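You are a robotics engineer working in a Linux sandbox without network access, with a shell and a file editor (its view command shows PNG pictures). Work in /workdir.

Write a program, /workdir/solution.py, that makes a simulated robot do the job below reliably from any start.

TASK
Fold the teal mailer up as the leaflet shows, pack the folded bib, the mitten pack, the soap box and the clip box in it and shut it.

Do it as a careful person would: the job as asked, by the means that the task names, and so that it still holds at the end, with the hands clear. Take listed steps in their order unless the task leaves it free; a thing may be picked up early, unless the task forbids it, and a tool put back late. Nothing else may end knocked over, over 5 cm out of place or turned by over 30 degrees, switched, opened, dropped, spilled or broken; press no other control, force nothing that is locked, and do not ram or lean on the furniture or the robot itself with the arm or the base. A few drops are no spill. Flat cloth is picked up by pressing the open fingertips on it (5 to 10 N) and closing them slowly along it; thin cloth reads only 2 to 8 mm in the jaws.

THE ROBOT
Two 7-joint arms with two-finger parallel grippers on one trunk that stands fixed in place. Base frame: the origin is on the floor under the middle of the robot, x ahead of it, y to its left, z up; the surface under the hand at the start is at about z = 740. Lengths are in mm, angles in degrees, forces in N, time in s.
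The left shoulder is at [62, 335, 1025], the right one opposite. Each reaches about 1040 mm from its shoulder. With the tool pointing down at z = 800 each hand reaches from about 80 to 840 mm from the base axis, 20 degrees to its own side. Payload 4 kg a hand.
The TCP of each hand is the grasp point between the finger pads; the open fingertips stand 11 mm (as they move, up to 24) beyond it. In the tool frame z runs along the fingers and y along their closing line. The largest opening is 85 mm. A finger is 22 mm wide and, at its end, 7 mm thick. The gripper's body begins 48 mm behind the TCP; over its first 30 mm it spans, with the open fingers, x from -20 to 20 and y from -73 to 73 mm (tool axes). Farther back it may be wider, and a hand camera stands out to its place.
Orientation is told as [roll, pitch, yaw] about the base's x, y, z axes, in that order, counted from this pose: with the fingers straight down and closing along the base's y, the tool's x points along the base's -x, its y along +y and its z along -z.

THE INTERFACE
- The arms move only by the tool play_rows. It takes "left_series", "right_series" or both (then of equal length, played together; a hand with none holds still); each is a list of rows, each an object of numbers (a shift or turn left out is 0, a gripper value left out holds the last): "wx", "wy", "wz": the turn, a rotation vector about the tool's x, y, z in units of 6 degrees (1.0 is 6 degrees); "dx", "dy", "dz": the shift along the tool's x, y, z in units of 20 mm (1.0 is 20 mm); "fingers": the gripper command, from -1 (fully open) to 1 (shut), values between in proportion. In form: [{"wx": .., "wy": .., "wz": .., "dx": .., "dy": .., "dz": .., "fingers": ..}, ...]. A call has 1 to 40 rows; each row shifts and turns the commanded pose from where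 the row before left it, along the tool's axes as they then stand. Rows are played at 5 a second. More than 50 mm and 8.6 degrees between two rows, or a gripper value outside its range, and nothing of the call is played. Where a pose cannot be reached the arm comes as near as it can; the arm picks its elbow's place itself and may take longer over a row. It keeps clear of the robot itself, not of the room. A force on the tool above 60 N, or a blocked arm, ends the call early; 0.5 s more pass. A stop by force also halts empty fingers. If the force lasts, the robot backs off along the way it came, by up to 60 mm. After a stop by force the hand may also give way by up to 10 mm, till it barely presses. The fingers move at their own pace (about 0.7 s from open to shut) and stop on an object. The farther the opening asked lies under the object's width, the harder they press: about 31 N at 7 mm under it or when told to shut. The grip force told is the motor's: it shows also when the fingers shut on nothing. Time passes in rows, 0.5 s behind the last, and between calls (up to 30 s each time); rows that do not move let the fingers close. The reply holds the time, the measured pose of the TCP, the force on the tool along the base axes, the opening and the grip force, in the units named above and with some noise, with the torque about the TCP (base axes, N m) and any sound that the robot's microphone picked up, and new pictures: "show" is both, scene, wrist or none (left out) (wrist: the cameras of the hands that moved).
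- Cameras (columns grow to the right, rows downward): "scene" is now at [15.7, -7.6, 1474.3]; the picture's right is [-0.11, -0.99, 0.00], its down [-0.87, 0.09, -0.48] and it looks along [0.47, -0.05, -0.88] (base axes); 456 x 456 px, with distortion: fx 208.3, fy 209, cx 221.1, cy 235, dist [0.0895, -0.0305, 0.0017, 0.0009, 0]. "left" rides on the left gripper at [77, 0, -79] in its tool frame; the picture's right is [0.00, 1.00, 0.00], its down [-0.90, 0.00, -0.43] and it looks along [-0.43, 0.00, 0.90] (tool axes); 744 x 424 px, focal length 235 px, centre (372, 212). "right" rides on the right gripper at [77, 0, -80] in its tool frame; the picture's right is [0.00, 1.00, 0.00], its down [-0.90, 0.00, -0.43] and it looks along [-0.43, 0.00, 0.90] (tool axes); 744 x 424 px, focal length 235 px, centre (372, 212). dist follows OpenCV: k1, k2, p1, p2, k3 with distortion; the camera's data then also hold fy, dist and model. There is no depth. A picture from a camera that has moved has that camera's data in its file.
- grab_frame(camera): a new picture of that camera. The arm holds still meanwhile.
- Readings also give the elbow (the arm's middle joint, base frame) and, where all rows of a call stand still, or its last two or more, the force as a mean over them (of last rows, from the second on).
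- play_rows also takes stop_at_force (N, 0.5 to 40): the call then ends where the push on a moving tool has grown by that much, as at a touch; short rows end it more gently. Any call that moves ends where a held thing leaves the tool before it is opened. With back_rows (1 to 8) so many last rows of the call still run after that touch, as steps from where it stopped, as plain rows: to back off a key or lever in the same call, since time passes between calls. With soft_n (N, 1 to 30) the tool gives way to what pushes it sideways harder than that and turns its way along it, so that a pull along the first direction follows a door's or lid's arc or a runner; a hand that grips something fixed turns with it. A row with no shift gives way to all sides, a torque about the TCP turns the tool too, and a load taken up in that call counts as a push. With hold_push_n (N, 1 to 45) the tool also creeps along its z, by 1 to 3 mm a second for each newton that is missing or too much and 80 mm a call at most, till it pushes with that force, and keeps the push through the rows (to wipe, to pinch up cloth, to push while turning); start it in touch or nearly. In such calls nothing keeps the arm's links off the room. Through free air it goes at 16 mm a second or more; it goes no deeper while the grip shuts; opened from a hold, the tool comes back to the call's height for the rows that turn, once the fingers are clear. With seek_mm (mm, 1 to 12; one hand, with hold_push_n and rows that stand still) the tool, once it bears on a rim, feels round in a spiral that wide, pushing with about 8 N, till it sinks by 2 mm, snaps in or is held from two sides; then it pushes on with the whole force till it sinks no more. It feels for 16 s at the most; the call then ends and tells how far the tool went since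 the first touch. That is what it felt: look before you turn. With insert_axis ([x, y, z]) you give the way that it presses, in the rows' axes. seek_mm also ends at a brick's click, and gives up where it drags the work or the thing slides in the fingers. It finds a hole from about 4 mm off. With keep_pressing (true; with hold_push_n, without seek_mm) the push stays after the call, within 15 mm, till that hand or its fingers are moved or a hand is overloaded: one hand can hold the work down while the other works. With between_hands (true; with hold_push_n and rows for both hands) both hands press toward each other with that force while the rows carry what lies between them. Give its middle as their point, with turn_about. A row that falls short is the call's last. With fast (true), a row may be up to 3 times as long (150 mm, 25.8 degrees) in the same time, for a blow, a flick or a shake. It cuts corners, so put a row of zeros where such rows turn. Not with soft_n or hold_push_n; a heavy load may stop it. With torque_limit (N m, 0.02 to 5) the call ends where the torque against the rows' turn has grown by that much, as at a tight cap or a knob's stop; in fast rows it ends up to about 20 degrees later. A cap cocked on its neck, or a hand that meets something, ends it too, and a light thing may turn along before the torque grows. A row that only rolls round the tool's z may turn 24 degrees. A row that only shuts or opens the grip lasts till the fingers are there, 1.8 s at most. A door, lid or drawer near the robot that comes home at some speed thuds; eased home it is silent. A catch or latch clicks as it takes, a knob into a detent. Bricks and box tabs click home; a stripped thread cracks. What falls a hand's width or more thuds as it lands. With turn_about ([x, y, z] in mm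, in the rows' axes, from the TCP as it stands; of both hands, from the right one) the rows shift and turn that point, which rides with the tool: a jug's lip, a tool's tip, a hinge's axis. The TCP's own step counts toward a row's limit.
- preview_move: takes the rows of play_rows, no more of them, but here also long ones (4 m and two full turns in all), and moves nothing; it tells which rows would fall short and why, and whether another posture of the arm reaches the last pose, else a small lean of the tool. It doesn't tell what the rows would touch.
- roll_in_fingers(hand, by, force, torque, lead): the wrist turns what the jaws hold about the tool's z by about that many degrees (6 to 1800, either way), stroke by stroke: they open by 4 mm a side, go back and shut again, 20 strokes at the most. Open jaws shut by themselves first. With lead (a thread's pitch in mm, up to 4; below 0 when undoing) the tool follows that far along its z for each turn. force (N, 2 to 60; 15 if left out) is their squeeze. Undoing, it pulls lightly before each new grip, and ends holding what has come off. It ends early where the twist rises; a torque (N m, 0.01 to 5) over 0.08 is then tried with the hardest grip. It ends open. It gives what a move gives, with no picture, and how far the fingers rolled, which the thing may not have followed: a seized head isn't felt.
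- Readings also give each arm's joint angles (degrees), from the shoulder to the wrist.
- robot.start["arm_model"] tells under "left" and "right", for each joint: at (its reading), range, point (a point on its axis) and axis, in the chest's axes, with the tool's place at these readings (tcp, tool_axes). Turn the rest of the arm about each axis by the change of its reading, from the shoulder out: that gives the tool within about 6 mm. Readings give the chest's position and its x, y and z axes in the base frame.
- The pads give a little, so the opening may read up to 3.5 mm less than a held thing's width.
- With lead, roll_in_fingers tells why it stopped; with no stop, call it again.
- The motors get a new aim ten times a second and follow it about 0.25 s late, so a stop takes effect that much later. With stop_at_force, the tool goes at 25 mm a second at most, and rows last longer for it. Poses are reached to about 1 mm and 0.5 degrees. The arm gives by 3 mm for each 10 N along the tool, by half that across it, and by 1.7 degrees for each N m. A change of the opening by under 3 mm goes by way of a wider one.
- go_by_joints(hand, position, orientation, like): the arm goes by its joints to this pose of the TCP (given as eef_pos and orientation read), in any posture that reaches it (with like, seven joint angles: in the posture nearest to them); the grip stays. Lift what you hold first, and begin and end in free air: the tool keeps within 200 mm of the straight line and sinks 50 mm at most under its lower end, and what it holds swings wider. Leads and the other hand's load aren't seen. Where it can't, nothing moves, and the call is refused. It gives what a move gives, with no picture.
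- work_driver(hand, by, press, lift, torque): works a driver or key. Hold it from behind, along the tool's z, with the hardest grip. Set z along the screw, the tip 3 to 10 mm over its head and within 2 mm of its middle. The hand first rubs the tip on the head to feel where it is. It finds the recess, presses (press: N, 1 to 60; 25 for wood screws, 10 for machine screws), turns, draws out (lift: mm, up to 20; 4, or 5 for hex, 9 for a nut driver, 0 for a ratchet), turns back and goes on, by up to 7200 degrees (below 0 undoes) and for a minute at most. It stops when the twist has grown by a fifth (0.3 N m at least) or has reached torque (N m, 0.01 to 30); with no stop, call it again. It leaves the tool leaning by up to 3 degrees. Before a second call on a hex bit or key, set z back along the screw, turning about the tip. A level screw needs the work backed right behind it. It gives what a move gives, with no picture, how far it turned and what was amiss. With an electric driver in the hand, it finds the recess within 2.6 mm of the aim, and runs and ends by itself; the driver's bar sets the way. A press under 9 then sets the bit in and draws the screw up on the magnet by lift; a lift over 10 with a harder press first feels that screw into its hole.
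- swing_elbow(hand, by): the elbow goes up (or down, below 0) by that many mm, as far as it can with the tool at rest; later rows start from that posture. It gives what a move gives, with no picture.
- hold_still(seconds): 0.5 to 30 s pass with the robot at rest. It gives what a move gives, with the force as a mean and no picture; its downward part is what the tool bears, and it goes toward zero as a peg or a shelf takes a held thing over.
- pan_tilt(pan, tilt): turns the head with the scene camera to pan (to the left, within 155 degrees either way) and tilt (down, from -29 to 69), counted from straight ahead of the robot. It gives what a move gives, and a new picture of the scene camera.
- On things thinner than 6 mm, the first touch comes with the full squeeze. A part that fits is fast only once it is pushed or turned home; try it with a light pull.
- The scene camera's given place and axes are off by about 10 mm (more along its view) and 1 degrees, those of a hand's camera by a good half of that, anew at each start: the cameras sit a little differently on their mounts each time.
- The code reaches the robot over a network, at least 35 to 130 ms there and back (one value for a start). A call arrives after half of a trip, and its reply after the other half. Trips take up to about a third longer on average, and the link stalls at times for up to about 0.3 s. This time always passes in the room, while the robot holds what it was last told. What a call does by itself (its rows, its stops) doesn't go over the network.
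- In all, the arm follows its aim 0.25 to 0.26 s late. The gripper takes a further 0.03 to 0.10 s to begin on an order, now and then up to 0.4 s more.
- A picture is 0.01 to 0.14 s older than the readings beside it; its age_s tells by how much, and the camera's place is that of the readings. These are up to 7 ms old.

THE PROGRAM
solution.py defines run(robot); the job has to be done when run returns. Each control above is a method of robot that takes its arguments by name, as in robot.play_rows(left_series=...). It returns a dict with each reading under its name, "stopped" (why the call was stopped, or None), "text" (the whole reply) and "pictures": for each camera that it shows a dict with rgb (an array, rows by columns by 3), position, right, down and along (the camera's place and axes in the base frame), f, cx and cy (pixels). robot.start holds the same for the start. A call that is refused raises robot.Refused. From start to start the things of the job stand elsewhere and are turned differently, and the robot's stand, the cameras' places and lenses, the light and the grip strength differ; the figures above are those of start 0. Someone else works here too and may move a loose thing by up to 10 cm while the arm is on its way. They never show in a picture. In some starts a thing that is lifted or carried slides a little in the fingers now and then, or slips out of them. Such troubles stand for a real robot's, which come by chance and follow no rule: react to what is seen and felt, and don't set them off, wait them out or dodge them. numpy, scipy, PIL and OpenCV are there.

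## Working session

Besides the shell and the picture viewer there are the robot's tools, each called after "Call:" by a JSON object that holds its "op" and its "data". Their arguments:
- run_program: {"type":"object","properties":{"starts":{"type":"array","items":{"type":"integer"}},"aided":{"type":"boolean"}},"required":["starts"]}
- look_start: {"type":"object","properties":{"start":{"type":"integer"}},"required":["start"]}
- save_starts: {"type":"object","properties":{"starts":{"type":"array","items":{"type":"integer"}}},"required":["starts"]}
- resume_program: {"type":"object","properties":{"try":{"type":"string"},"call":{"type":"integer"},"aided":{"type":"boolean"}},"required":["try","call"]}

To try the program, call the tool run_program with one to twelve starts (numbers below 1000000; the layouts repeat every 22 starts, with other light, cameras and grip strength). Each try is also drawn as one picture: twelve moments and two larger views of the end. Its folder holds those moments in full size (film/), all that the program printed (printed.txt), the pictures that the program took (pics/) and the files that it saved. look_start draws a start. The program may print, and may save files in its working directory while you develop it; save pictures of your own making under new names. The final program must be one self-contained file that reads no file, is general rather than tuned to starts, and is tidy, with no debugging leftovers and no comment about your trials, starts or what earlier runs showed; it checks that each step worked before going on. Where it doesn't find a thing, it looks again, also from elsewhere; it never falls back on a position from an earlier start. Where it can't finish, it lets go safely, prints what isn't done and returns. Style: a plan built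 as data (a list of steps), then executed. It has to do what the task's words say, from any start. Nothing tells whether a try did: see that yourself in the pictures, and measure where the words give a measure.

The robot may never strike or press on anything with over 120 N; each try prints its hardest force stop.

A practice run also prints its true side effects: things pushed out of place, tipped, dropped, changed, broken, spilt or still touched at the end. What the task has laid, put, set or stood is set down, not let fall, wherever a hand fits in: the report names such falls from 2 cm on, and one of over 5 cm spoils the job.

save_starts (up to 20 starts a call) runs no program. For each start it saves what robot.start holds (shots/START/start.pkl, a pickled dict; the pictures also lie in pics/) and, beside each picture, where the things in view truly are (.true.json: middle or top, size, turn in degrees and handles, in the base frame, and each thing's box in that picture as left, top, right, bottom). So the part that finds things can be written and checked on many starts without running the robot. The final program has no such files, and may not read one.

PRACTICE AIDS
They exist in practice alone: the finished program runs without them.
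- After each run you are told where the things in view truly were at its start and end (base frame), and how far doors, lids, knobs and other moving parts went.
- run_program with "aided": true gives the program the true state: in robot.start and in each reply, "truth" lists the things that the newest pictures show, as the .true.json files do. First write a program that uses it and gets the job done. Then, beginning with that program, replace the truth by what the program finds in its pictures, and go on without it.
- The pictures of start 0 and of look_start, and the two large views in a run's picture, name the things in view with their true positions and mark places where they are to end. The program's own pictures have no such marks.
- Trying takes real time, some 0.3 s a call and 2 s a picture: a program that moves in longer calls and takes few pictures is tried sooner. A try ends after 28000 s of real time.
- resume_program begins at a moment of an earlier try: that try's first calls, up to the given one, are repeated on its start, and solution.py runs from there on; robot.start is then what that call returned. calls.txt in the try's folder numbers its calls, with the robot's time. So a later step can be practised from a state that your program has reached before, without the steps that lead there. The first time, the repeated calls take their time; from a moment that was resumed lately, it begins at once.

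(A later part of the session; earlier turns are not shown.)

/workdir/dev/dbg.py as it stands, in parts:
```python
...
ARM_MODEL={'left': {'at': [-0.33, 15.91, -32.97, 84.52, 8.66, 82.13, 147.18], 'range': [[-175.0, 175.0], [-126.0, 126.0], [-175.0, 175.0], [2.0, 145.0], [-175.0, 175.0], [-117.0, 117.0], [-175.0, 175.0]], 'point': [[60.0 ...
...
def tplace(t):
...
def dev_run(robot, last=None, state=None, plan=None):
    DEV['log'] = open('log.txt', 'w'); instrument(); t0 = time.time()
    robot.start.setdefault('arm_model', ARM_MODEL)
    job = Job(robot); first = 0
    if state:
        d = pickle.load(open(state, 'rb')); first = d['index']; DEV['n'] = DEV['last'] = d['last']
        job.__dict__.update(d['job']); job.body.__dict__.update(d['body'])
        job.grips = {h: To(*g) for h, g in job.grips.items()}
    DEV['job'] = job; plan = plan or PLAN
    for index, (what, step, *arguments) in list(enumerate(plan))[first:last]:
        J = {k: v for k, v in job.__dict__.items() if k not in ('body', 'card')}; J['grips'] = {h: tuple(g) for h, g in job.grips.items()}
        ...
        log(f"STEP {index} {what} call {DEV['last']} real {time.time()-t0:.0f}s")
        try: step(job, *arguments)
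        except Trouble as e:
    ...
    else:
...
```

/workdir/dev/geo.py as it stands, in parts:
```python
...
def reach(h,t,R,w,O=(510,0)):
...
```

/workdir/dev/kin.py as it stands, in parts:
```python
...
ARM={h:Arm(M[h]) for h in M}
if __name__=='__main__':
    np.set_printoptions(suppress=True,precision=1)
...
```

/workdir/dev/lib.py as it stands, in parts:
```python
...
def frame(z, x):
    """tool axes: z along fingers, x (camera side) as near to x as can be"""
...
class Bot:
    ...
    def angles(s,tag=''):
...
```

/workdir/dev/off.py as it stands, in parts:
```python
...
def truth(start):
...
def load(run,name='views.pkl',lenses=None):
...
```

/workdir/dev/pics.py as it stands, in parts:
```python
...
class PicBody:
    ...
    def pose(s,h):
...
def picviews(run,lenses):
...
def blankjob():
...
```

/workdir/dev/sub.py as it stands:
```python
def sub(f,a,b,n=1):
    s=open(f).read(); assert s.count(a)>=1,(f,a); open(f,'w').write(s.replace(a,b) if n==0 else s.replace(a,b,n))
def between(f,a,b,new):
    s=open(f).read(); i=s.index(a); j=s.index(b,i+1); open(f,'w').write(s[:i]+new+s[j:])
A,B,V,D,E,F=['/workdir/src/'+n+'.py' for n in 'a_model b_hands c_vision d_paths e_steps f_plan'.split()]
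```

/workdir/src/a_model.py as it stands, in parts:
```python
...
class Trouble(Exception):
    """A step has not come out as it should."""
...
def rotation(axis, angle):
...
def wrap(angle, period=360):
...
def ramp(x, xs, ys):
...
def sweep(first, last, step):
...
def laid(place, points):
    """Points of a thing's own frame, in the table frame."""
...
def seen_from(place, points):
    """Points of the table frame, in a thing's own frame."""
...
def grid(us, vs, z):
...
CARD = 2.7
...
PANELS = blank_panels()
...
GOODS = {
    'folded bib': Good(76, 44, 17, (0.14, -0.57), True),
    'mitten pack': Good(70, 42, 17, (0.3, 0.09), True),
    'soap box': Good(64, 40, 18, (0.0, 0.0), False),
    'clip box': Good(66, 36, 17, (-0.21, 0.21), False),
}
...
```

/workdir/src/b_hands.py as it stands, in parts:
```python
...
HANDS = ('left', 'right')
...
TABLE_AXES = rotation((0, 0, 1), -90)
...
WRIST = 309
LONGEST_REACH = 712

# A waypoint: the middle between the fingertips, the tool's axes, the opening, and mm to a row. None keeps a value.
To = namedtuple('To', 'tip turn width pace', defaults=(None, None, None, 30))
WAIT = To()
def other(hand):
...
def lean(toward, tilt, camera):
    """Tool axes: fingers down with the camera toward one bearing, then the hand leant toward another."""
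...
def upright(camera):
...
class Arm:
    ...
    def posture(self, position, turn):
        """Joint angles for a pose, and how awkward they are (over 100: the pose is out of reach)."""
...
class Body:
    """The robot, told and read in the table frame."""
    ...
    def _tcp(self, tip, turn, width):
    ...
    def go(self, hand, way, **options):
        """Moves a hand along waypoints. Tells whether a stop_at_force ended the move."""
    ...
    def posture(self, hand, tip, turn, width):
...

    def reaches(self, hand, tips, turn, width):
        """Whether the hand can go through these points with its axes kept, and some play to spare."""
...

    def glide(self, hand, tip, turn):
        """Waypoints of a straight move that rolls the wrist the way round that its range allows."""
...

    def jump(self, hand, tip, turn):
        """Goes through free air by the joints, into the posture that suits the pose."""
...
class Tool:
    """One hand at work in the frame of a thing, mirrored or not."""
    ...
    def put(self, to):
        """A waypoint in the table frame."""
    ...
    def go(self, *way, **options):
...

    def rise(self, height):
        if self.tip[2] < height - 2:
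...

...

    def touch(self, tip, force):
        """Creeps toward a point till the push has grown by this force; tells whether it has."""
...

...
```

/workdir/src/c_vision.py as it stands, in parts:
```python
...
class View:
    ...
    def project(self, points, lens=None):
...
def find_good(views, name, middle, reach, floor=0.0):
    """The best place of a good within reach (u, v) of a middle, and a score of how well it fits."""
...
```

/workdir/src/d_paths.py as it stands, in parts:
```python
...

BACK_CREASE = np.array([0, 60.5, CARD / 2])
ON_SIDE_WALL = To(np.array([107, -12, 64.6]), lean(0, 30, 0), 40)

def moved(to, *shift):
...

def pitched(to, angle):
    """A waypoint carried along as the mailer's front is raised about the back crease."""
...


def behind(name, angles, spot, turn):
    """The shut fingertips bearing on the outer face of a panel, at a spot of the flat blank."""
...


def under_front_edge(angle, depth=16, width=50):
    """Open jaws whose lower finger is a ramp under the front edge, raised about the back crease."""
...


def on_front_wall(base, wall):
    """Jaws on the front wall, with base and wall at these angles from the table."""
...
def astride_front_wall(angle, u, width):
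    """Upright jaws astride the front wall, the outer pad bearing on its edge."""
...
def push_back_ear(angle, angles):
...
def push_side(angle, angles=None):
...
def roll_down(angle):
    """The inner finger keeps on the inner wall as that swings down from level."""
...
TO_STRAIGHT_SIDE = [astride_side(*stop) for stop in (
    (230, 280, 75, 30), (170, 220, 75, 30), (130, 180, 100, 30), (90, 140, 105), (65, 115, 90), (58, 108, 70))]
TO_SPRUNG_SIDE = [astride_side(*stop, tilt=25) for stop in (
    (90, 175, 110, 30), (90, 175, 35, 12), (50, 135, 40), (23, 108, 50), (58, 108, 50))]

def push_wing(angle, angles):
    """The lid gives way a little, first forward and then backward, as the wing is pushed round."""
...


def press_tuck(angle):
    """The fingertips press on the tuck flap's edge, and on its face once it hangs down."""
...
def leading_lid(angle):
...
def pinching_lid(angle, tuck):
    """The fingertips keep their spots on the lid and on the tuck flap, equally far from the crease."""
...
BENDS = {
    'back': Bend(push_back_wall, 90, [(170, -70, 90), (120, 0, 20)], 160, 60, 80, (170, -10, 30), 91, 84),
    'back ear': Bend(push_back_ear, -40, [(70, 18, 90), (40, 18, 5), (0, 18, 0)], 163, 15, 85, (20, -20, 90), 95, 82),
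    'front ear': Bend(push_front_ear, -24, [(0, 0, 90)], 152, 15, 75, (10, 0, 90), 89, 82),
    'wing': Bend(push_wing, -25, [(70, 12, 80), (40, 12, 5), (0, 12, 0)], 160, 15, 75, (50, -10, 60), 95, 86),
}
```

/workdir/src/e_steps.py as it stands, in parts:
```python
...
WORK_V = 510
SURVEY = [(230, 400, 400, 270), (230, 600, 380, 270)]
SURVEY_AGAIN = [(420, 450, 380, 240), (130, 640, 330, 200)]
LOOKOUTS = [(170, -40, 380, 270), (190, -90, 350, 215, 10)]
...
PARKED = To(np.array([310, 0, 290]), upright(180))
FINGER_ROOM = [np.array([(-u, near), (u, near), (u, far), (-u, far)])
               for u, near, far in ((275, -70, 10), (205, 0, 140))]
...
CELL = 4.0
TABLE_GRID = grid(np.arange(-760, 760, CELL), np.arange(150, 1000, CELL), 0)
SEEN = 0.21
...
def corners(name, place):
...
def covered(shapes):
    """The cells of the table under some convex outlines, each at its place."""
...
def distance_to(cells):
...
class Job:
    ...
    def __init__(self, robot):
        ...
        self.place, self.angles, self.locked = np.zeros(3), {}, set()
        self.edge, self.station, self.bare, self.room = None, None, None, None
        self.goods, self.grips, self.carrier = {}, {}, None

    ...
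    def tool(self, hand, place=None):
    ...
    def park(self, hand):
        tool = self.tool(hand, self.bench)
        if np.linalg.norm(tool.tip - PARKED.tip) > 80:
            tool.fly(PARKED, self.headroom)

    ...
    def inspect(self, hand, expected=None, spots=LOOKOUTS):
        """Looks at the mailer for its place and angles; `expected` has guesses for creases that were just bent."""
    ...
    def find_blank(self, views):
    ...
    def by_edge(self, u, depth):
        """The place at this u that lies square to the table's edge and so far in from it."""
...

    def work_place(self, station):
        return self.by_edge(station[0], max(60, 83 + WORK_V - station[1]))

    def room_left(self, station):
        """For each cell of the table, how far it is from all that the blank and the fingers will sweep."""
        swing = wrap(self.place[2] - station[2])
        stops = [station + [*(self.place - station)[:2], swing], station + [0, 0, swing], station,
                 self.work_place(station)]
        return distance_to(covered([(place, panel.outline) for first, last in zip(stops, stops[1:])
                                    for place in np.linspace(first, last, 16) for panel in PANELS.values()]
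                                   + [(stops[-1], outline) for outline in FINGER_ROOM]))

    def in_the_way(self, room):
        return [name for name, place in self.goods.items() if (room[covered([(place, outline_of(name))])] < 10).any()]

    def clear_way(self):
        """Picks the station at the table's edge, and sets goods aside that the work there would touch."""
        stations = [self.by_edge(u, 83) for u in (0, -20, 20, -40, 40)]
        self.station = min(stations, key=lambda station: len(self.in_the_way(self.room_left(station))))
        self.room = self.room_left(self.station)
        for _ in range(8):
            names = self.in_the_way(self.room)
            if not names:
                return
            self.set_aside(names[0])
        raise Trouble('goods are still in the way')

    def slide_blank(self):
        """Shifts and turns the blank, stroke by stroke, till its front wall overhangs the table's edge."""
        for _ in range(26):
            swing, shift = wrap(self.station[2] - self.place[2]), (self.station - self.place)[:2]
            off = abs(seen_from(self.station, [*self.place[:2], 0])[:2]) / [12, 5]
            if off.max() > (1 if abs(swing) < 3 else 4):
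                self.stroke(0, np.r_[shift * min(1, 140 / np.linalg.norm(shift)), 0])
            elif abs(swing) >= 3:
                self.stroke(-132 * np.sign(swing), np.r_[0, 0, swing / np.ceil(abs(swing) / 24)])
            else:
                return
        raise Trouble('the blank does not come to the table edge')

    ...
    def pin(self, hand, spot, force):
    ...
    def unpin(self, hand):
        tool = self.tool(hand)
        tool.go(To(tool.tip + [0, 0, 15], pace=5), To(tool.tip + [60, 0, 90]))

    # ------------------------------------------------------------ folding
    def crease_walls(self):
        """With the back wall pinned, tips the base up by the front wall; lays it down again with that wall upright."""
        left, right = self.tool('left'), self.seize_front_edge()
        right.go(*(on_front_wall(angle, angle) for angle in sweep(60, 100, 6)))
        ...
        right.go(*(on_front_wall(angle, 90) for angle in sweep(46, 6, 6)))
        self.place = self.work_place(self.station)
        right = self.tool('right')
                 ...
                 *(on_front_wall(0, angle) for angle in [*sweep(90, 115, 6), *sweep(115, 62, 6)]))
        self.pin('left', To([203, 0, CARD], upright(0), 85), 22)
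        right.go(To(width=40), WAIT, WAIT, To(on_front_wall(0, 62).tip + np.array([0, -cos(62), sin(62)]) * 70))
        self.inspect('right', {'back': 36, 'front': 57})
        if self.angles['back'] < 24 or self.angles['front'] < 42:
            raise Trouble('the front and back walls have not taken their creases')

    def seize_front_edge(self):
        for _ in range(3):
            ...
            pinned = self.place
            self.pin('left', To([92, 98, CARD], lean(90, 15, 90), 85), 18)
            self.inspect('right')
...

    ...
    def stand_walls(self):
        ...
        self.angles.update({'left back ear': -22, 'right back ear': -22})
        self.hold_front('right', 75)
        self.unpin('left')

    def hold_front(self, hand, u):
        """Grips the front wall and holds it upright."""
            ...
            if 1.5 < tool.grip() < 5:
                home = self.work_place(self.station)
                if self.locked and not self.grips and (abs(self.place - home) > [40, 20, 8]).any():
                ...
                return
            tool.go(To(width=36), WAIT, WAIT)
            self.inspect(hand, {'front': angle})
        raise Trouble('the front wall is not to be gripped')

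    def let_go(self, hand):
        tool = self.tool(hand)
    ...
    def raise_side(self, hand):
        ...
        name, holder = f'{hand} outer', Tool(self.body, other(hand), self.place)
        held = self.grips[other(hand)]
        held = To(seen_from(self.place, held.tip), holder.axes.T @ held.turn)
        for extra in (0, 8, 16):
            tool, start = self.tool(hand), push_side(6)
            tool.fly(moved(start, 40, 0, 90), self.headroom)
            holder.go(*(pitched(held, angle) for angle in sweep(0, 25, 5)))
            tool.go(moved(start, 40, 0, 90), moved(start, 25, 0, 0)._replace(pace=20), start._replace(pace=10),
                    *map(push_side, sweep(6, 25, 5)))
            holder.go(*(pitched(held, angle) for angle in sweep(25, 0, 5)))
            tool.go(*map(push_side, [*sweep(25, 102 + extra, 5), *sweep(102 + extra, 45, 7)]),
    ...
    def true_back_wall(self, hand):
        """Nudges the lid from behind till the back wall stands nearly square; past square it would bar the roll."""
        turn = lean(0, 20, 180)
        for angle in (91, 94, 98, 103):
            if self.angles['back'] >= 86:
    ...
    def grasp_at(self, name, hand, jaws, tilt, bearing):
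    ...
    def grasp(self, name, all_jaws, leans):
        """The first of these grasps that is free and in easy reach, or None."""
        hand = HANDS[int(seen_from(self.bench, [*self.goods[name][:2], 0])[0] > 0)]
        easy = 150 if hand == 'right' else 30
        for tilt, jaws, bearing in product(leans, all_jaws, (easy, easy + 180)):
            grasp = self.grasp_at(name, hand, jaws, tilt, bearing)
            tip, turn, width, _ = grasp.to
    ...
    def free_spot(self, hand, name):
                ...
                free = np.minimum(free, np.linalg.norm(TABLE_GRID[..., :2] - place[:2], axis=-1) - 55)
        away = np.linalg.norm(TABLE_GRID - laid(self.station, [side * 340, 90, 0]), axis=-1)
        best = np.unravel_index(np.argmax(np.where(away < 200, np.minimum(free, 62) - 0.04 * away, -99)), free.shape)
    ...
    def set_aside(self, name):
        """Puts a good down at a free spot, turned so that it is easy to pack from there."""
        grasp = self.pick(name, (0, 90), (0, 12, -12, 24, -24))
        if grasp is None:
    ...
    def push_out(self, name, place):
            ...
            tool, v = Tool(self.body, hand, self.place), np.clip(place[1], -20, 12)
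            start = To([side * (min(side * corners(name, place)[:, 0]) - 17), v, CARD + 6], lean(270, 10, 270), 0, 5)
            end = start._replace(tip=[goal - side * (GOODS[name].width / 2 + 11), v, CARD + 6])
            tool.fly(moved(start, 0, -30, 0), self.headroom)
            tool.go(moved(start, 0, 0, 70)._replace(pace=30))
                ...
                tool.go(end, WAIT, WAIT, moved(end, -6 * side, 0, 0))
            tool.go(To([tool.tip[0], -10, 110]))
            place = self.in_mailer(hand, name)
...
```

```bash
cd /workdir; cat src/*.py > keep/v2.py; python - <<'P'
exec(open('/workdir/dev/replay.py').read())
for s in range(22):
    st=pickle.load(open(f'shots/{s}/start.pkl','rb')); T=truth(s)
    print(s,[ (n[:4],tplace(T[n]).round().astype(int).tolist()) for n in T if n in GOODS or n=='teal mailer' or 'leaf' in n])
P
ls runs/068_start47/pics; cat runs/068_start47/printed.txt | cut -c1-300
```

```text
0 [('teal', [63, 590, -17]), ('fold', [-210, 553, 41]), ('mitt', [-321, 537, 125]), ('soap', [471, 542, 162]), ('clip', [412, 746, 130])]
1 [('teal', [10, 592, -36]), ('fold', [-320, 777, -19]), ('mitt', [-374, 556, 39]), ('soap', [260, 564, 61]), ('clip', [346, 558, 67])]
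2 [('teal', [-111, 525, -6]), ('fold', [-312, 780, 107]), ('mitt', [-444, 753, 129]), ('soap', [232, 781, 165]), ('clip', [184, 684, 41])]
3 [('teal', [370, 507, -50]), ('fold', [105, 701, 60]), ('mitt', [422, 888, 145]), ('clip', [568, 278, 141])]
4 [('teal', [-4, 521, -14]), ('fold', [-197, 800, -172]), ('mitt', [-332, 626, 68]), ('soap', [457, 503, 59]), ('clip', [364, 572, -110])]
5 [('teal', [-45, 511, 11]), ('fold', [-286, 766, 27]), ('mitt', [-449, 704, 38]), ('soap', [278, 754, -100]), ('clip', [199, 668, 25])]
6 [('teal', [-91, 534, -13]), ('fold', [-369, 658, 110]), ('mitt', [-342, 471, -132]), ('soap', [220, 455, -43]), ('clip', [150, 757, -150])]
7 [('teal', [49, 571, -23]), ('fold', [-93, 800, 72]), ('mitt', [-249, 685, 27]), ('soap', [410, 561, 102]), ('clip', [416, 728, 135])]
8 [('teal', [25, 610, 4]), ('fold', [-356, 503, -36]), ('mitt', [-231, 809, 15]), ('soap', [396, 599, -4]), ('clip', [324, 498, -37])]
9 [('teal', [-102, 572, 14]), ('fold', [-400, 653, 172]), ('mitt', [-367, 759, 63]), ('soap', [213, 555, 35]), ('clip', [184, 758, -98])]
10 [('teal', [21, 591, 9]), ('fold', [-281, 596, -115]), ('mitt', [-304, 490, -117]), ('soap', [479, 655, 152]), ('clip', [354, 655, -148])]
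11 [('teal', [6, 586, -125]), ('fold', [-258, 577, -120]), ('mitt', [-333, 724, 164]), ('soap', [338, 554, -172]), ('clip', [323, 642, 109])]
12 [('teal', [-204, 559, -56]), ('fold', [-436, 683, -82]), ('mitt', [-435, 444, 151]), ('soap', [159, 659, -158]), ('clip', [91, 465, 30])]
13 [('teal', [16, 498, 21]), ('fold', [-327, 511, -92]), ('mitt', [-302, 690, 56]), ('soap', [378, 555, 21]), ('clip', [165, 734, -15])]
14 [('teal', [-24, 504, -7]), ('fold', [-453, 533, 92]), ('mitt', [-351, 695, -52]), ('soap', [296, 602, -85]), ('clip', [234, 664, -90])]
15 [('teal', [8, 599, 11]), ('fold', [-315, 540, 24]), ('mitt', [-288, 716, 124]), ('soap', [337, 568, -40]), ('clip', [401, 762, 21])]
16 [('teal', [49, 532, 1]), ('fold', [-278, 453, -160]), ('mitt', [-250, 686, -94]), ('soap', [301, 661, -57]), ('clip', [448, 617, -16])]
17 [('teal', [118, 583, -13]), ('fold', [-52, 803, -72]), ('mitt', [-226, 517, 118]), ('soap', [379, 670, -154]), ('clip', [516, 599, 169])]
18 [('teal', [50, 477, -28]), ('fold', [-190, 430, -178]), ('mitt', [-98, 694, -160]), ('soap', [369, 574, -112]), ('clip', [357, 443, -37])]
19 [('teal', [-16, 575, -27]), ('fold', [-438, 603, -175]), ('mitt', [-301, 714, 173]), ('soap', [314, 506, 88]), ('clip', [236, 581, -16])]
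20 [('teal', [1, 562, 1]), ('fold', [-230, 711, -52]), ('mitt', [-352, 543, 13]), ('soap', [411, 512, -121]), ('clip', [221, 699, 139])]
21 [('teal', [135, 506, 8]), ('fold', [-174, 402, 8]), ('mitt', [-287, 562, 139]), ('soap', [468, 472, 86]), ('clip', [353, 672, 86])]
000_left.json
000_left.png
000_right.json
000_right.png
000_scene.json
000_scene.png
004_left.json
004_left.png
005_right.json
005_right.png
009_left.json
009_left.png
010_right.json
010_right.png
014_left.json
014_left.png
015_right.json
015_right.png
019_left.json
019_left.png
020_right.json
020_right.png
Could not set aside goods that lie in the way: go_by_joints was refused: it found no way there; nothing moved.
Not done: set aside goods that lie in the way; slide the blank to the table edge; calibrate the hand cameras; crease the front and back walls; stand the back and front walls up; fold the left back ear in; fold the left front ear in; pass the front wall to the left hand; fold the right back ear in; f
Could not take the hands clear: go_by_joints was refused: it found no way there; nothing moved.
```

View /workdir/runs/068_start47/film.png

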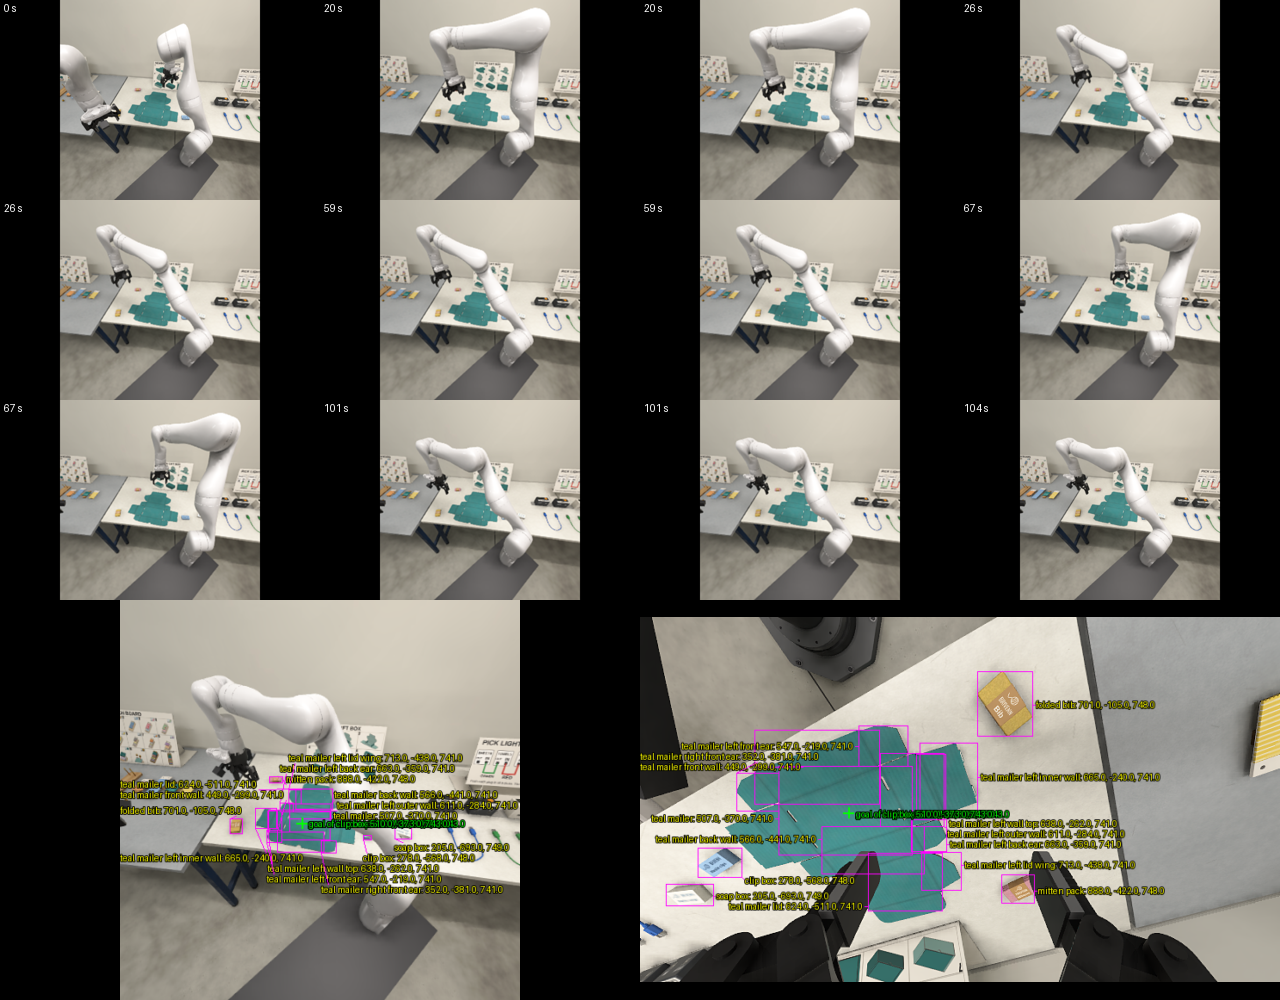

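```bash
cd /workdir; cat > dev/reach3.py <<'P'
exec(open('/workdir/dev/replay.py').read())
class R:
    start=pickle.load(open('/workdir/shots/3/start.pkl','rb'))
R.start.setdefault('arm_model',ARM_MODEL)
body=Body(R)
edge=np.array([-20,650,-43.])
def at(s,d,skew): return np.r_[laid(edge,[s,d,0])[:2],edge[2]+skew]
def dist(hand,place,to,mirrored=None):
    t=Tool(body,hand,place,hand=='left' if mirrored is None else mirrored).put(to)
    p,ax=body._tcp(np.asarray(t.tip,float),t.turn,to.width or 0)
    return np.linalg.norm(p-WRIST*ax[:,2]-body.arms[hand].shoulder)
ang={'back':90,'front':90}
def bendpts(c):
    b=BENDS[c]; return [b.path(a,{'back':32} if c=='back' else ang) for a in sweep(32 if c=='back' else b.first,b.over,10)]
WORK={
 'L flap pin':('left',[To([203,35,CARD],upright(0),40)]),
 'R back':('right',bendpts('back')),
 'L bear':('left',bendpts('back ear')),'R bear':('right',bendpts('back ear')),
 'L fear':('left',bendpts('front ear')),'R fear':('right',bendpts('front ear')),
 'L hold':('left',[astride_front_wall(90,75,3),pitched(astride_front_wall(90,75,3),25)._replace(width=3),astride_front_wall(90,60,3)]),
 'R hold':('right',[astride_front_wall(90,75,3),pitched(astride_front_wall(90,75,3),25)._replace(width=3)]),
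 'L side':('left',[push_side(a) for a in sweep(6,102,10)]),'R side':('right',[push_side(a) for a in sweep(6,102,10)]),
 'L nudge':('left',[behind('tuck',{'back':85},(70,272),lean(0,20,180))]),'R nudge':('right',[moved(behind('tuck',{'back':85},(70,272),lean(0,20,180)),0,50,0)]),
 'L roll':('left',TO_STRAIGHT_SIDE+TO_SPRUNG_SIDE+[roll_down(70)]),
 'L wall':('left',[ON_SIDE_WALL]),
 'L push':('left',[To([9,3,9],lean(270,10,270),0)]),
 'L wing':('left',bendpts('wing')),'R wing':('right',bendpts('wing')),
 'R tuck':('right',[press_tuck(a) for a in (0,45,90,122)]),
 'R lid':('right',[leading_lid(a) for a in (0,30,50)]+[pinching_lid(50,40)]),
}
def table(place,D): return {k:round(max(dist(h,place,t) for t in tos)) for k,(h,tos) in D.items()}
if __name__=='__main__':
    print('std',table(np.array([0,527,0.]),WORK))
    for skew in (15,30,43):
      for s in (250,320,390):
        for d in (70,100):
            T=table(at(s,d,skew),WORK); print(skew,s,d,at(s,d,skew).round(),{k:v for k,v in T.items() if v>705})
P
python dev/reach3.py
```

```text
std {'L flap pin': 517, 'R back': 735, 'L bear': 618, 'R bear': 623, 'L fear': 517, 'R fear': 522, 'L hold': 635, 'R hold': 640, 'L side': 465, 'R side': 470, 'L nudge': 619, 'R nudge': 669, 'L roll': 540, 'L wall': 460, 'L push': 524, 'L wing': 642, 'R wing': 647, 'R tuck': 667, 'R lid': 652}
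15 250 70 [211. 531. -28.] {'L flap pin': 707, 'L bear': 829, 'L hold': 803, 'L nudge': 796, 'L wing': 844}
15 250 100 [231. 553. -28.] {'L flap pin': 736, 'L bear': 856, 'L fear': 708, 'L hold': 833, 'L nudge': 824, 'L roll': 732, 'L wing': 872}
15 320 70 [262. 483. -28.] {'L bear': 803, 'L hold': 805, 'L nudge': 788, 'L wing': 826}
15 320 100 [282. 505. -28.] {'L flap pin': 727, 'L bear': 832, 'L fear': 711, 'L hold': 834, 'L nudge': 817, 'L roll': 734, 'L push': 706, 'L wing': 855}
15 390 70 [313. 435. -28.] {'L bear': 784, 'L hold': 812, 'L nudge': 787, 'L roll': 715, 'L wing': 813}
15 390 100 [333. 457. -28.] {'L flap pin': 725, 'L bear': 813, 'L fear': 722, 'L hold': 841, 'L nudge': 816, 'L roll': 744, 'L push': 725, 'L wing': 842}
30 250 70 [211. 531. -13.] {'L bear': 731, 'L hold': 776, 'L nudge': 747, 'L wing': 764}
30 250 100 [231. 553. -13.] {'R back': 723, 'L bear': 758, 'L hold': 805, 'L nudge': 775, 'L roll': 710, 'L wing': 792}
30 320 70 [262. 483. -13.] {'L hold': 775, 'L nudge': 738, 'L wing': 742}
30 320 100 [282. 505. -13.] {'L bear': 730, 'L hold': 805, 'L nudge': 767, 'L roll': 715, 'L push': 713, 'L wing': 771}
30 390 70 [313. 435. -13.] {'L hold': 781, 'L nudge': 736, 'L wing': 727}
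30 390 100 [333. 457. -13.] {'L bear': 708, 'L fear': 710, 'L hold': 811, 'L nudge': 765, 'L roll': 726, 'L push': 733, 'L wing': 756}
43 250 70 [211. 531.   0.] {'R back': 749, 'L hold': 748}
43 250 100 [231. 553.   0.] {'R back': 774, 'L hold': 778, 'L nudge': 731, 'L push': 707, 'L wing': 716}
43 320 70 [262. 483.   0.] {'R back': 714, 'L hold': 747}
43 320 100 [282. 505.   0.] {'R back': 741, 'L hold': 777, 'L nudge': 723, 'L push': 721}
43 390 70 [313. 435.   0.] {'L hold': 752, 'L push': 714}
43 390 100 [333. 457.   0.] {'R back': 712, 'L hold': 782, 'L nudge': 722, 'L roll': 713, 'L push': 742}
```

```bash
cd /workdir; cat > /tmp/r.py <<'P'
__name__='x'; exec(open('/workdir/dev/reach3.py').read())
H=astride_front_wall(90,75,3)
def bendall(c):
    b=BENDS[c]; return bendpts(c)+[moved(b.path(b.first,ang),*o) for o in b.entry]+[moved(b.path(b.leave,ang),*b.exit)]
B=dict(WORK); del B['L flap pin'],B['R back']
B['L hold']=('left',[H,moved(H,0,11,48),astride_front_wall(90,55,3)])
B['L nudge']=('left',[moved(behind('tuck',{'back':85},(70,272),lean(0,35,180)),0,40,0)])
B['L bear']=('left',bendall('back ear')); B['L wing']=('left',bendall('wing')); B['L fear']=('left',bendall('front ear'))
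B['L roll']=('left',WORK['L roll'][1]+[To([100,0,85],upright(270),30)])
def depth(place,p): return seen_from(edge,laid(place,[*p,0]))[1]
res=[]
for skew in (30,35,40,45,50,55):
  for s in range(240,420,30):
    d=max(12-depth(at(s,0,skew),(-107,-12)),60)
    T=table(at(s,d,skew),B); res.append((max(T.values()),skew,s,round(d),at(s,d,skew).round(),{k:v for k,v in T.items() if v>700}))
for r in sorted(res,key=lambda r:r[0])[:8]: print(r)
print('A')
A={'pin':('left',[To([203,0,CARD],upright(0),85)]),'R back':WORK['R back'],'R115':('right',[on_front_wall(0,115)])}
for skew in (0,10,20):
  for s in (260,320,380):
    for d in (60,):
      p=at(s,d,skew); print(skew,s,d,p.round(),table(p,A),round(depth(p,(-203,-42))),round(depth(p,(-203,42))))
print('station')
for skew in (0,15,30,43):
  for s in (230,290,350):
    for d in (-20,10):
      p=at(s,d,skew)
      S={f'pin{t}':('left',[To([92,98,CARD],lean(90,t,90),85)]) for t in (0,15)}
      S['lift']=('right',[on_front_wall(100,100)]); S['under']=('right',[under_front_edge(0)])
      print(skew,s,d,p.round(),table(p,S),'fing',round(depth(p,(-134,98))),round(depth(p,(-50,98))),'com',round(depth(p,(0,60))),'under',round(depth(p,(91,-115))))
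P
python /tmp/r.py
```

```text
(708, 45, 270, 96, array([243., 536.,   2.]), {'R bear': 704, 'L push': 708, 'L wing': 705})
(712, 40, 330, 90, array([283., 491.,  -3.]), {'L nudge': 703, 'L push': 712, 'L wing': 711})
(714, 45, 300, 96, array([265., 516.,   2.]), {'L push': 714})
(715, 45, 240, 96, array([221., 557.,   2.]), {'R bear': 714, 'L nudge': 705, 'L push': 703, 'L wing': 715, 'R wing': 709})
(719, 40, 300, 90, array([261., 511.,  -3.]), {'L nudge': 708, 'L push': 704, 'L wing': 719})
(720, 40, 360, 90, array([305., 470.,  -3.]), {'L push': 720, 'L wing': 703})
(721, 35, 390, 83, array([322., 445.,  -8.]), {'L nudge': 712, 'L roll': 704, 'L push': 720, 'L wing': 721})
(721, 45, 330, 96, array([287., 495.,   2.]), {'L push': 721})
A
0 260 60 [211. 517. -43.] {'pin': 712, 'R back': 533, 'R115': 477} 18 102
0 320 60 [255. 476. -43.] {'pin': 705, 'R back': 520, 'R115': 439} 18 102
0 380 60 [299. 435. -43.] {'pin': 703, 'R back': 515, 'R115': 406} 18 102
10 260 60 [211. 517. -33.] {'pin': 677, 'R back': 587, 'R115': 499} -17 66
10 320 60 [255. 476. -33.] {'pin': 670, 'R back': 571, 'R115': 460} -17 66
10 380 60 [299. 435. -33.] {'pin': 668, 'R back': 560, 'R115': 426} -17 66
20 260 60 [211. 517. -23.] {'pin': 642, 'R back': 637, 'R115': 519} -49 30
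20 320 60 [255. 476. -23.] {'pin': 635, 'R back': 617, 'R115': 479} -49 30
20 380 60 [299. 435. -23.] {'pin': 634, 'R back': 602, 'R115': 444} -49 30
station
0 230 -20 [135. 479. -43.] {'pin0': 722, 'pin15': 804, 'lift': 516, 'under': 364} fing 78 78 com 40 under -135
0 230 10 [155. 500. -43.] {'pin0': 752, 'pin15': 834, 'lift': 535, 'under': 358} fing 108 108 com 70 under -105
0 290 -20 [178. 438. -43.] {'pin0': 722, 'pin15': 804, 'lift': 477, 'under': 306} fing 78 78 com 40 under -135
0 290 10 [199. 460. -43.] {'pin0': 752, 'pin15': 834, 'lift': 497, 'under': 299} fing 108 108 com 70 under -105
0 350 -20 [222. 397. -43.] {'pin0': 727, 'pin15': 808, 'lift': 442, 'under': 250} fing 78 78 com 40 under -135
0 350 10 [243. 419. -43.] {'pin0': 756, 'pin15': 838, 'lift': 464, 'under': 240} fing 108 108 com 70 under -105
15 230 -20 [135. 479. -28.] {'pin0': 696, 'pin15': 777, 'lift': 554, 'under': 295} fing 40 62 com 38 under -108
15 230 10 [155. 500. -28.] {'pin0': 726, 'pin15': 807, 'lift': 572, 'under': 290} fing 70 92 com 68 under -78
15 290 -20 [178. 438. -28.] {'pin0': 694, 'pin15': 774, 'lift': 513, 'under': 236} fing 40 62 com 38 under -108
15 290 10 [199. 460. -28.] {'pin0': 724, 'pin15': 804, 'lift': 533, 'under': 231} fing 70 92 com 68 under -78
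15 350 -20 [222. 397. -28.] {'pin0': 697, 'pin15': 775, 'lift': 476, 'under': 179} fing 40 62 com 38 under -108
15 350 10 [243. 419. -28.] {'pin0': 727, 'pin15': 805, 'lift': 497, 'under': 171} fing 70 92 com 68 under -78
30 230 -20 [135. 479. -13.] {'pin0': 666, 'pin15': 742, 'lift': 588, 'under': 235} fing -2 40 com 32 under -74
30 230 10 [155. 500. -13.] {'pin0': 696, 'pin15': 771, 'lift': 606, 'under': 235} fing 28 70 com 62 under -44
30 290 -20 [178. 438. -13.] {'pin0': 662, 'pin15': 735, 'lift': 545, 'under': 175} fing -2 40 com 32 under -74
30 290 10 [199. 460. -13.] {'pin0': 692, 'pin15': 765, 'lift': 564, 'under': 175} fing 28 70 com 62 under -44
30 350 -20 [222. 397. -13.] {'pin0': 664, 'pin15': 734, 'lift': 505, 'under': 115} fing -2 40 com 32 under -74
30 350 10 [243. 419. -13.] {'pin0': 694, 'pin15': 764, 'lift': 526, 'under': 115} fing 28 70 com 62 under -44
43 230 -20 [135. 479.   0.] {'pin0': 637, 'pin15': 705, 'lift': 613, 'under': 201} fing -40 18 com 24 under -42
43 230 10 [155. 500.   0.] {'pin0': 667, 'pin15': 734, 'lift': 630, 'under': 208} fing -10 48 com 54 under -12
43 290 -20 [178. 438.   0.] {'pin0': 633, 'pin15': 696, 'lift': 568, 'under': 142} fing -40 18 com 24 under -42
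43 290 10 [199. 460.   0.] {'pin0': 663, 'pin15': 726, 'lift': 586, 'under': 152} fing -10 48 com 54 under -12
43 350 -20 [222. 397.   0.] {'pin0': 634, 'pin15': 693, 'lift': 526, 'under': 85} fing -40 18 com 24 under -42
43 350 10 [243. 419.   0.] {'pin0': 664, 'pin15': 723, 'lift': 545, 'under': 101} fing -10 48 com 54 under -12
```

```bash
cd /workdir; python - <<'P'
exec(open('dev/sub.py').read())
sub(B,"LONGEST_REACH = 712\n","SHORTEST_REACH, LONGEST_REACH = 258, 712\n")
between(B,"    def reaches(self","    def glide(",'''    def stretch(self, hand, to):
        """The way from the shoulder to the wrist, with the hand at a waypoint."""
        position, turn = self._tcp(np.asarray(to.tip, float), to.turn, to.width or 0)
        return (position - WRIST * turn[:, 2] - self.arms[hand].shoulder) @ TABLE_AXES

    def drawn_in(self, hand, tip, turn):
        """The nearest point at the same height that the fingertips reach with ease."""
        *level, height = self.stretch(hand, To(tip, turn, self.opening[hand]))
        share = np.sqrt(max(0, LONGEST_REACH ** 2 - height ** 2)) / np.linalg.norm(level)
        return tip - max(0, 1 - share) * np.r_[level, 0]

    def reaches(self, hand, tips, turn, width):
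        """Whether the hand can go through these points with its axes kept, and some play to spare."""
        rolls = []
        for tip in tips[::-1]:
            if np.linalg.norm(self.stretch(hand, To(tip, turn, width))) > LONGEST_REACH:
                return False
            joints, cost = self.posture(hand, tip, turn, width)
            rolls.append(joints[6])
            if cost > 10 or np.ptp(rolls) > 120:
                return False
        return True

''')
between(B,"    def rise(self","    def touch(",'''    def stretch(self, to):
        return np.linalg.norm(self.body.stretch(self.hand, self.put(to)))

    def drift(self, tip):
        """Goes straight through free air to a point, or as near to it as is in reach."""
        self.body.go(self.hand, [To(self.body.drawn_in(self.hand, self.put(To(tip)).tip, self.body.pose(self.hand)[1]))])

    def rise(self, height):
        if self.tip[2] < height - 2:
            self.drift([*self.tip[:2], height])

    def above(self, to, height):
        """The point over a waypoint, or the nearest in reach, and the waypoint's axes; in the table frame."""
        tip, turn, _, _ = self.put(to._replace(tip=[*to.tip[:2], max(height, to.tip[2])]))
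        return self.body.drawn_in(self.hand, tip, turn), turn

    def fly(self, to, height):
        """Rises to a safe height and crosses to above a waypoint, taking on its axes and opening."""
        self.rise(height)
        if to.width is not None and abs(to.width - self.body.opening[self.hand]) > 1:
            self.go(To(width=to.width))
        self.body.jump(self.hand, *self.above(to, height))

''')
sub(D,"BACK_CREASE = np.array([0, 60.5, CARD / 2])\n","BACK_CREASE, FRONT_CREASE = np.array([[0, 60.5, CARD / 2], [0, -60.5, CARD / 2]])\nON_SIDE_FLAP = To(np.array([203, 0, CARD]), upright(0), 85)\n")
between(D,"def pitched(","def behind(",'''def pitched(to, base, wall):
    """A waypoint on the front wall, carried along as the base and that wall are tipped back by these angles."""
    crease = BACK_CREASE + rotation((-1, 0, 0), base) @ (FRONT_CREASE - BACK_CREASE)
    turn = rotation((-1, 0, 0), wall)
    return To(crease + turn @ (to.tip - FRONT_CREASE), turn @ to.turn, pace=8)


''')
sub(D,"def under_front_edge(",'''def on_back_wall(tilt):
    """Open fingertips on the flat back wall, with the hand leant back from the base that is to rise."""
    return To(np.array([92, 98, CARD]), lean(90, tilt, 90), 85)


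def under_front_edge(''')
sub(D,"def push_wing(",'''def beside_good(u, v):
    return To(np.array([u, v, CARD + 6]), lean(270, 10, 270), 0, 5)


def push_wing(''')

sub(E,"SURVEY_AGAIN = [(420, 450, 380, 240), (130, 640, 330, 200)]","SURVEY_AGAIN = [(520, 200, 380, 240), (420, 480, 380, 240), (130, 640, 330, 200)]")
sub(E,"TABLE_GRID = grid(np.arange(-760, 760, CELL), np.arange(150, 1000, CELL), 0)","TABLE_GRID = grid(np.arange(-840, 840, CELL), np.arange(100, 1000, CELL), 0)")
sub(E,"FINGER_ROOM =","""PIN_TILTS = (15, 5, -5, -17)
FARTHEST_FOLDS = [push_wing(-25, {}), push_back_ear(-40, {'back': 90}), beside_good(9, 3)]
FINGER_ROOM =""")
sub(E,"        self.edge, self.station, self.bare, self.room = None, None, None, None\n","        self.edge, self.station, self.home, self.bare, self.room = None, None, None, None, None\n")
sub(E,"""        if np.linalg.norm(tool.tip - PARKED.tip) > 80:
""","""        if np.linalg.norm(self.body.pose(hand)[0] - tool.above(PARKED, self.headroom)[0]) > 80:
""")
between(E,"    def work_place(self","    def in_the_way(",'''    def work_place(self, station):
        """Where the mailer is laid down after creasing: wholly on the table, and not too close to the robot."""
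        return self.by_edge(station[0], max(60, 83 + WORK_V - station[1]))

    def home_place(self, station):
        """The work place, if both hands reach their folds there; else a place that faces the robot squarely."""
        def stretch(place):
            return max(self.tool(hand, place).stretch(to) for hand in HANDS for to in FARTHEST_FOLDS)

        if stretch(self.work_place(station)) < LONGEST_REACH:
            return self.work_place(station)
        return min((self.by_edge(u, 96) * [1, 1, 0] for u in range(-400, 401, 10)), key=stretch)

    def pin_tilt(self, station):
        """How far back the left hand can lean as it pins the back wall there, or None."""
        return next((tilt for tilt in PIN_TILTS
                     if self.tool('left', station).stretch(on_back_wall(tilt)) < LONGEST_REACH), None)

    def stations(self):
        """Places for creasing that suit both arms: straight ahead if any there do, else along the table's edge."""
        for us, depth in (((0, -20, 20, -40, 40), 83),
                          (sorted(range(-400, 401, 20), key=lambda u: abs(u - self.place[0])), 60)):
            found = [station for station in (self.by_edge(u, depth) for u in us) if self.pin_tilt(station) is not None
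                     and self.tool('right', station).stretch(under_front_edge(0)) > SHORTEST_REACH
                     and self.tool('left', self.work_place(station)).stretch(ON_SIDE_FLAP) < LONGEST_REACH]
            if found:
                return found
        raise Trouble('no place at the table edge is in reach of both hands')

    def room_left(self, station):
        """For each cell of the table, how far it is from all that the blank and the fingers will sweep."""
        swing = wrap(self.place[2] - station[2])
        stops = [station + [*(self.place - station)[:2], swing], station + [0, 0, swing], station,
                 self.work_place(station), self.home_place(station)]
        return distance_to(covered([(place, panel.outline) for first, last in zip(stops, stops[1:])
                                    for place in np.linspace(first, last, 16) for panel in PANELS.values()]
                                   + list(product(stops[-2:], FINGER_ROOM))))

''')
sub(E,"""        stations = [self.by_edge(u, 83) for u in (0, -20, 20, -40, 40)]
        self.station = min(stations, key=lambda station: len(self.in_the_way(self.room_left(station))))
        self.room = self.room_left(self.station)
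""","""        self.station = min(self.stations(), key=lambda station: len(self.in_the_way(self.room_left(station))))
        self.home, self.room = self.home_place(self.station), self.room_left(self.station)
""")
sub(E,"""        tool.go(To(tool.tip + [0, 0, 15], pace=5), To(tool.tip + [60, 0, 90]))
""","""        tool.go(To(tool.tip + [0, 0, 15], pace=5))
        tool.drift(tool.tip + [60, 0, 75])
""")
between(E,"        left, right = self.tool('left'), self.seize_front_edge()","        self.place = self.work_place(self.station)",'''        tilt = self.pin_tilt(self.station)
        top, slack = 85 + tilt, 0.46 * (85 + tilt)
        right = self.seize_front_edge(tilt)
        right.go(*(on_front_wall(angle, angle) for angle in sweep(60, top, 6)))
        right.go(*(on_front_wall(angle, max(angle, ramp(angle, [slack, top], [90, min(top, 90)])))
                   for angle in sweep(top, slack, 6)))
        self.unpin('left')
        self.tool('left').drift([300, 60, 200])
        right.go(*(on_front_wall(angle, 90) for angle in sweep(slack, 6, 6)))
''')
sub(E,"self.pin('left', To([203, 0, CARD], upright(0), 85), 22)","self.pin('left', ON_SIDE_FLAP, 22)")
sub(E,"{'back': 36, 'front': 57})\n        if self.angles['back'] < 24 or","{'back': 0.36 * top, 'front': 57})\n        if self.angles['back'] < 0.24 * top or")
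sub(E,"def seize_front_edge(self):","def seize_front_edge(self, tilt):")
sub(E,"To([92, 98, CARD], lean(90, 15, 90), 85), 18)","on_back_wall(tilt), 18)")
sub(E,"""        self.hold_front('right', 75)
        self.unpin('left')
""","""        self.hold_front('right', 75)
        self.unpin('left')
        self.carry_home('right')
""")
between(E,"                home = self.work_place(self.station)","            tool.go(To(width=36), WAIT, WAIT)\n            self.inspect(hand, {'front': angle})",'''                self.grips[hand], self.angles['front'] = tool.put(held), 90
                if self.locked and len(self.grips) == 1:
                    self.carry_home(hand)
                return
''')
sub(E,"    def let_go(self, hand):",'''    def held(self, hand):
        """Where a hand grips the front wall, in the mailer's frame."""
        grip = self.grips[hand]
        return To(seen_from(self.place, grip.tip), rotation((0, 0, 1), -self.place[2]) @ grip.turn, pace=8)

    def carry_home(self, hand):
        """Slides the mailer by its front wall to its home place, if it is far off that."""
        if (abs(self.place - self.home) > [40, 20, 8]).any():
            self.park(other(hand))
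            held = self.held(hand)
            way = [Tool(self.body, hand, place).put(held) for place in np.linspace(self.place, self.home, 9)]
            self.body.go(hand, way)
            self.place, self.grips[hand] = self.home, way[-1]
            self.inspect(other(hand))

    def let_go(self, hand):''')
sub(E,"""        held = self.grips[other(hand)]
        held = To(seen_from(self.place, held.tip), holder.axes.T @ held.turn)
""","""        held = self.held(other(hand))
        along = holder.stretch(pitched(held, 25, 25)) < LONGEST_REACH
        tipping = [pitched(held, angle, angle * along) for angle in sweep(0, 25, 5)]
""")
sub(E,"holder.go(*(pitched(held, angle) for angle in sweep(0, 25, 5)))","holder.go(*tipping)")
sub(E,"holder.go(*(pitched(held, angle) for angle in sweep(25, 0, 5)))","holder.go(*tipping[::-1])")
sub(E,"turn = lean(0, 20, 180)\n        for angle in (91","turn = lean(0, 32, 180)\n        for angle in (91")
sub(E,"""            start = To([side * (min(side * corners(name, place)[:, 0]) - 17), v, CARD + 6], lean(270, 10, 270), 0, 5)
            end = start._replace(tip=[goal - side * (GOODS[name].width / 2 + 11), v, CARD + 6])
""","""            start = beside_good(side * (min(side * corners(name, place)[:, 0]) - 17), v)
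            end = beside_good(goal - side * (GOODS[name].width / 2 + 11), v)
""")
sub(E,"tool.go(To([tool.tip[0], -10, 110]))","tool.go(To([tool.tip[0], -10, 90]))")
between(E,"        hand = HANDS[int(seen_from(self.bench, [*self.goods[name][:2], 0])[0] > 0)]","            grasp = self.grasp_at(name, hand, jaws, tilt, bearing)",'''        near = HANDS[int(seen_from(self.bench, [*self.goods[name][:2], 0])[0] > 0)]
        hands = [near] if self.angles else [near, other(near)]
        for hand, tilt, jaws, about in product(hands, leans, all_jaws, (0, 180)):
            bearing = (150 if hand == 'right' else 30) + about
''')
sub(E,'"""The first of these grasps that is free and in easy reach, or None."""','"""The first of these grasps that is free and in reach, or None. Only a flat blank is reached across."""')
sub(E,"laid(self.station, [side * 340, 90, 0])","laid(self.home, [side * 340, 70, 0])")
sub(E,"(0, 12, -12, 24, -24))","(0, 12, -12, 24, -24, 36, -36))")
P
grep -n "self.grips\[" src/e_steps.py; awk 'length>120{print FILENAME": "FNR}' src/*.py
cat > /tmp/s47.py <<'P'
exec(open('/workdir/dev/pics.py').read())
job=blankjob(); V=picviews('068_start47',job.lenses); vs=list(V.values())
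print(job.find_blank(vs[:4]),job.place,job.edge)
for k in (4,8):
  for n in GOODS: print(k,n,*find_good(vs[:k],n,(job.place[0],600),np.array([520,340])),*find_good(vs[:k],n,(job.place[0],540),np.array([520,420])))
P
python /tmp/s47.py
```

```text
377:                self.grips[hand], self.angles['front'] = tool.put(held), 90
387:        grip = self.grips[hand]
397:            self.place, self.grips[hand] = self.home, way[-1]
403:        del self.grips[hand]
src/b_hands.py: 257
True [371.5 509.8 -50.3] [264.  402.3 -45. ]
4 folded bib [107.  701.4  59.8] 0.6209681034088135 [107.  701.4  59.8] 0.6209681034088135
4 mitten pack [414.5 885.8 131.3] 0.42965155839920044 [414.5 885.8 131.3] 0.42965155839920044
4 soap box [266.9 379.5 134.2] 0.5588045120239258 [266.9 379.5 134.2] 0.5588045120239258
4 clip box [557.2 301.    0. ] 0.07236732542514801 [557.2 301.    0. ] 0.07236732542514801
8 folded bib [106.6 699.9  60. ] 0.6621583104133606 [106.6 699.9  60. ] 0.6621583104133606
8 mitten pack [414.5 885.8 131.3] 0.42965155839920044 [414.5 885.8 131.3] 0.42965155839920044
8 soap box [266.9 379.5 134.2] 0.5588045120239258 [266.9 379.5 134.2] 0.5588045120239258
8 clip box [570.4 279.4 140.6] 0.7010015249252319 [570.4 279.4 140.6] 0.7010015249252319
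```

```bash
cd /workdir; cat >> /tmp/s47.py <<'P'
ims=[]
for v in (vs[1],vs[3],vs[5],vs[0]):
    im=np.clip(v.rgb*190,0,255).astype(np.uint8)
    for p in ((266.9,379.5,18),(693,205,18)): cv2.circle(im,tuple(v.project(np.array(p)).astype(int).tolist()),12,(255,0,0),1)
    e=v.project(laid(job.edge,[[s,0,0] for s in range(-400,500,20)])).astype(int)
    for p in e: cv2.circle(im,tuple(p.tolist()),1,(255,0,255),-1)
    ims.append(im)
Image.fromarray(np.vstack([np.hstack(ims[:2]),np.hstack(ims[2:])])).save('/tmp/a.png')
P
sed -i '/^for k in/,+1d' /tmp/s47.py; python /tmp/s47.py
```

```text
True [371.5 509.8 -50.3] [264.  402.3 -45. ]
```

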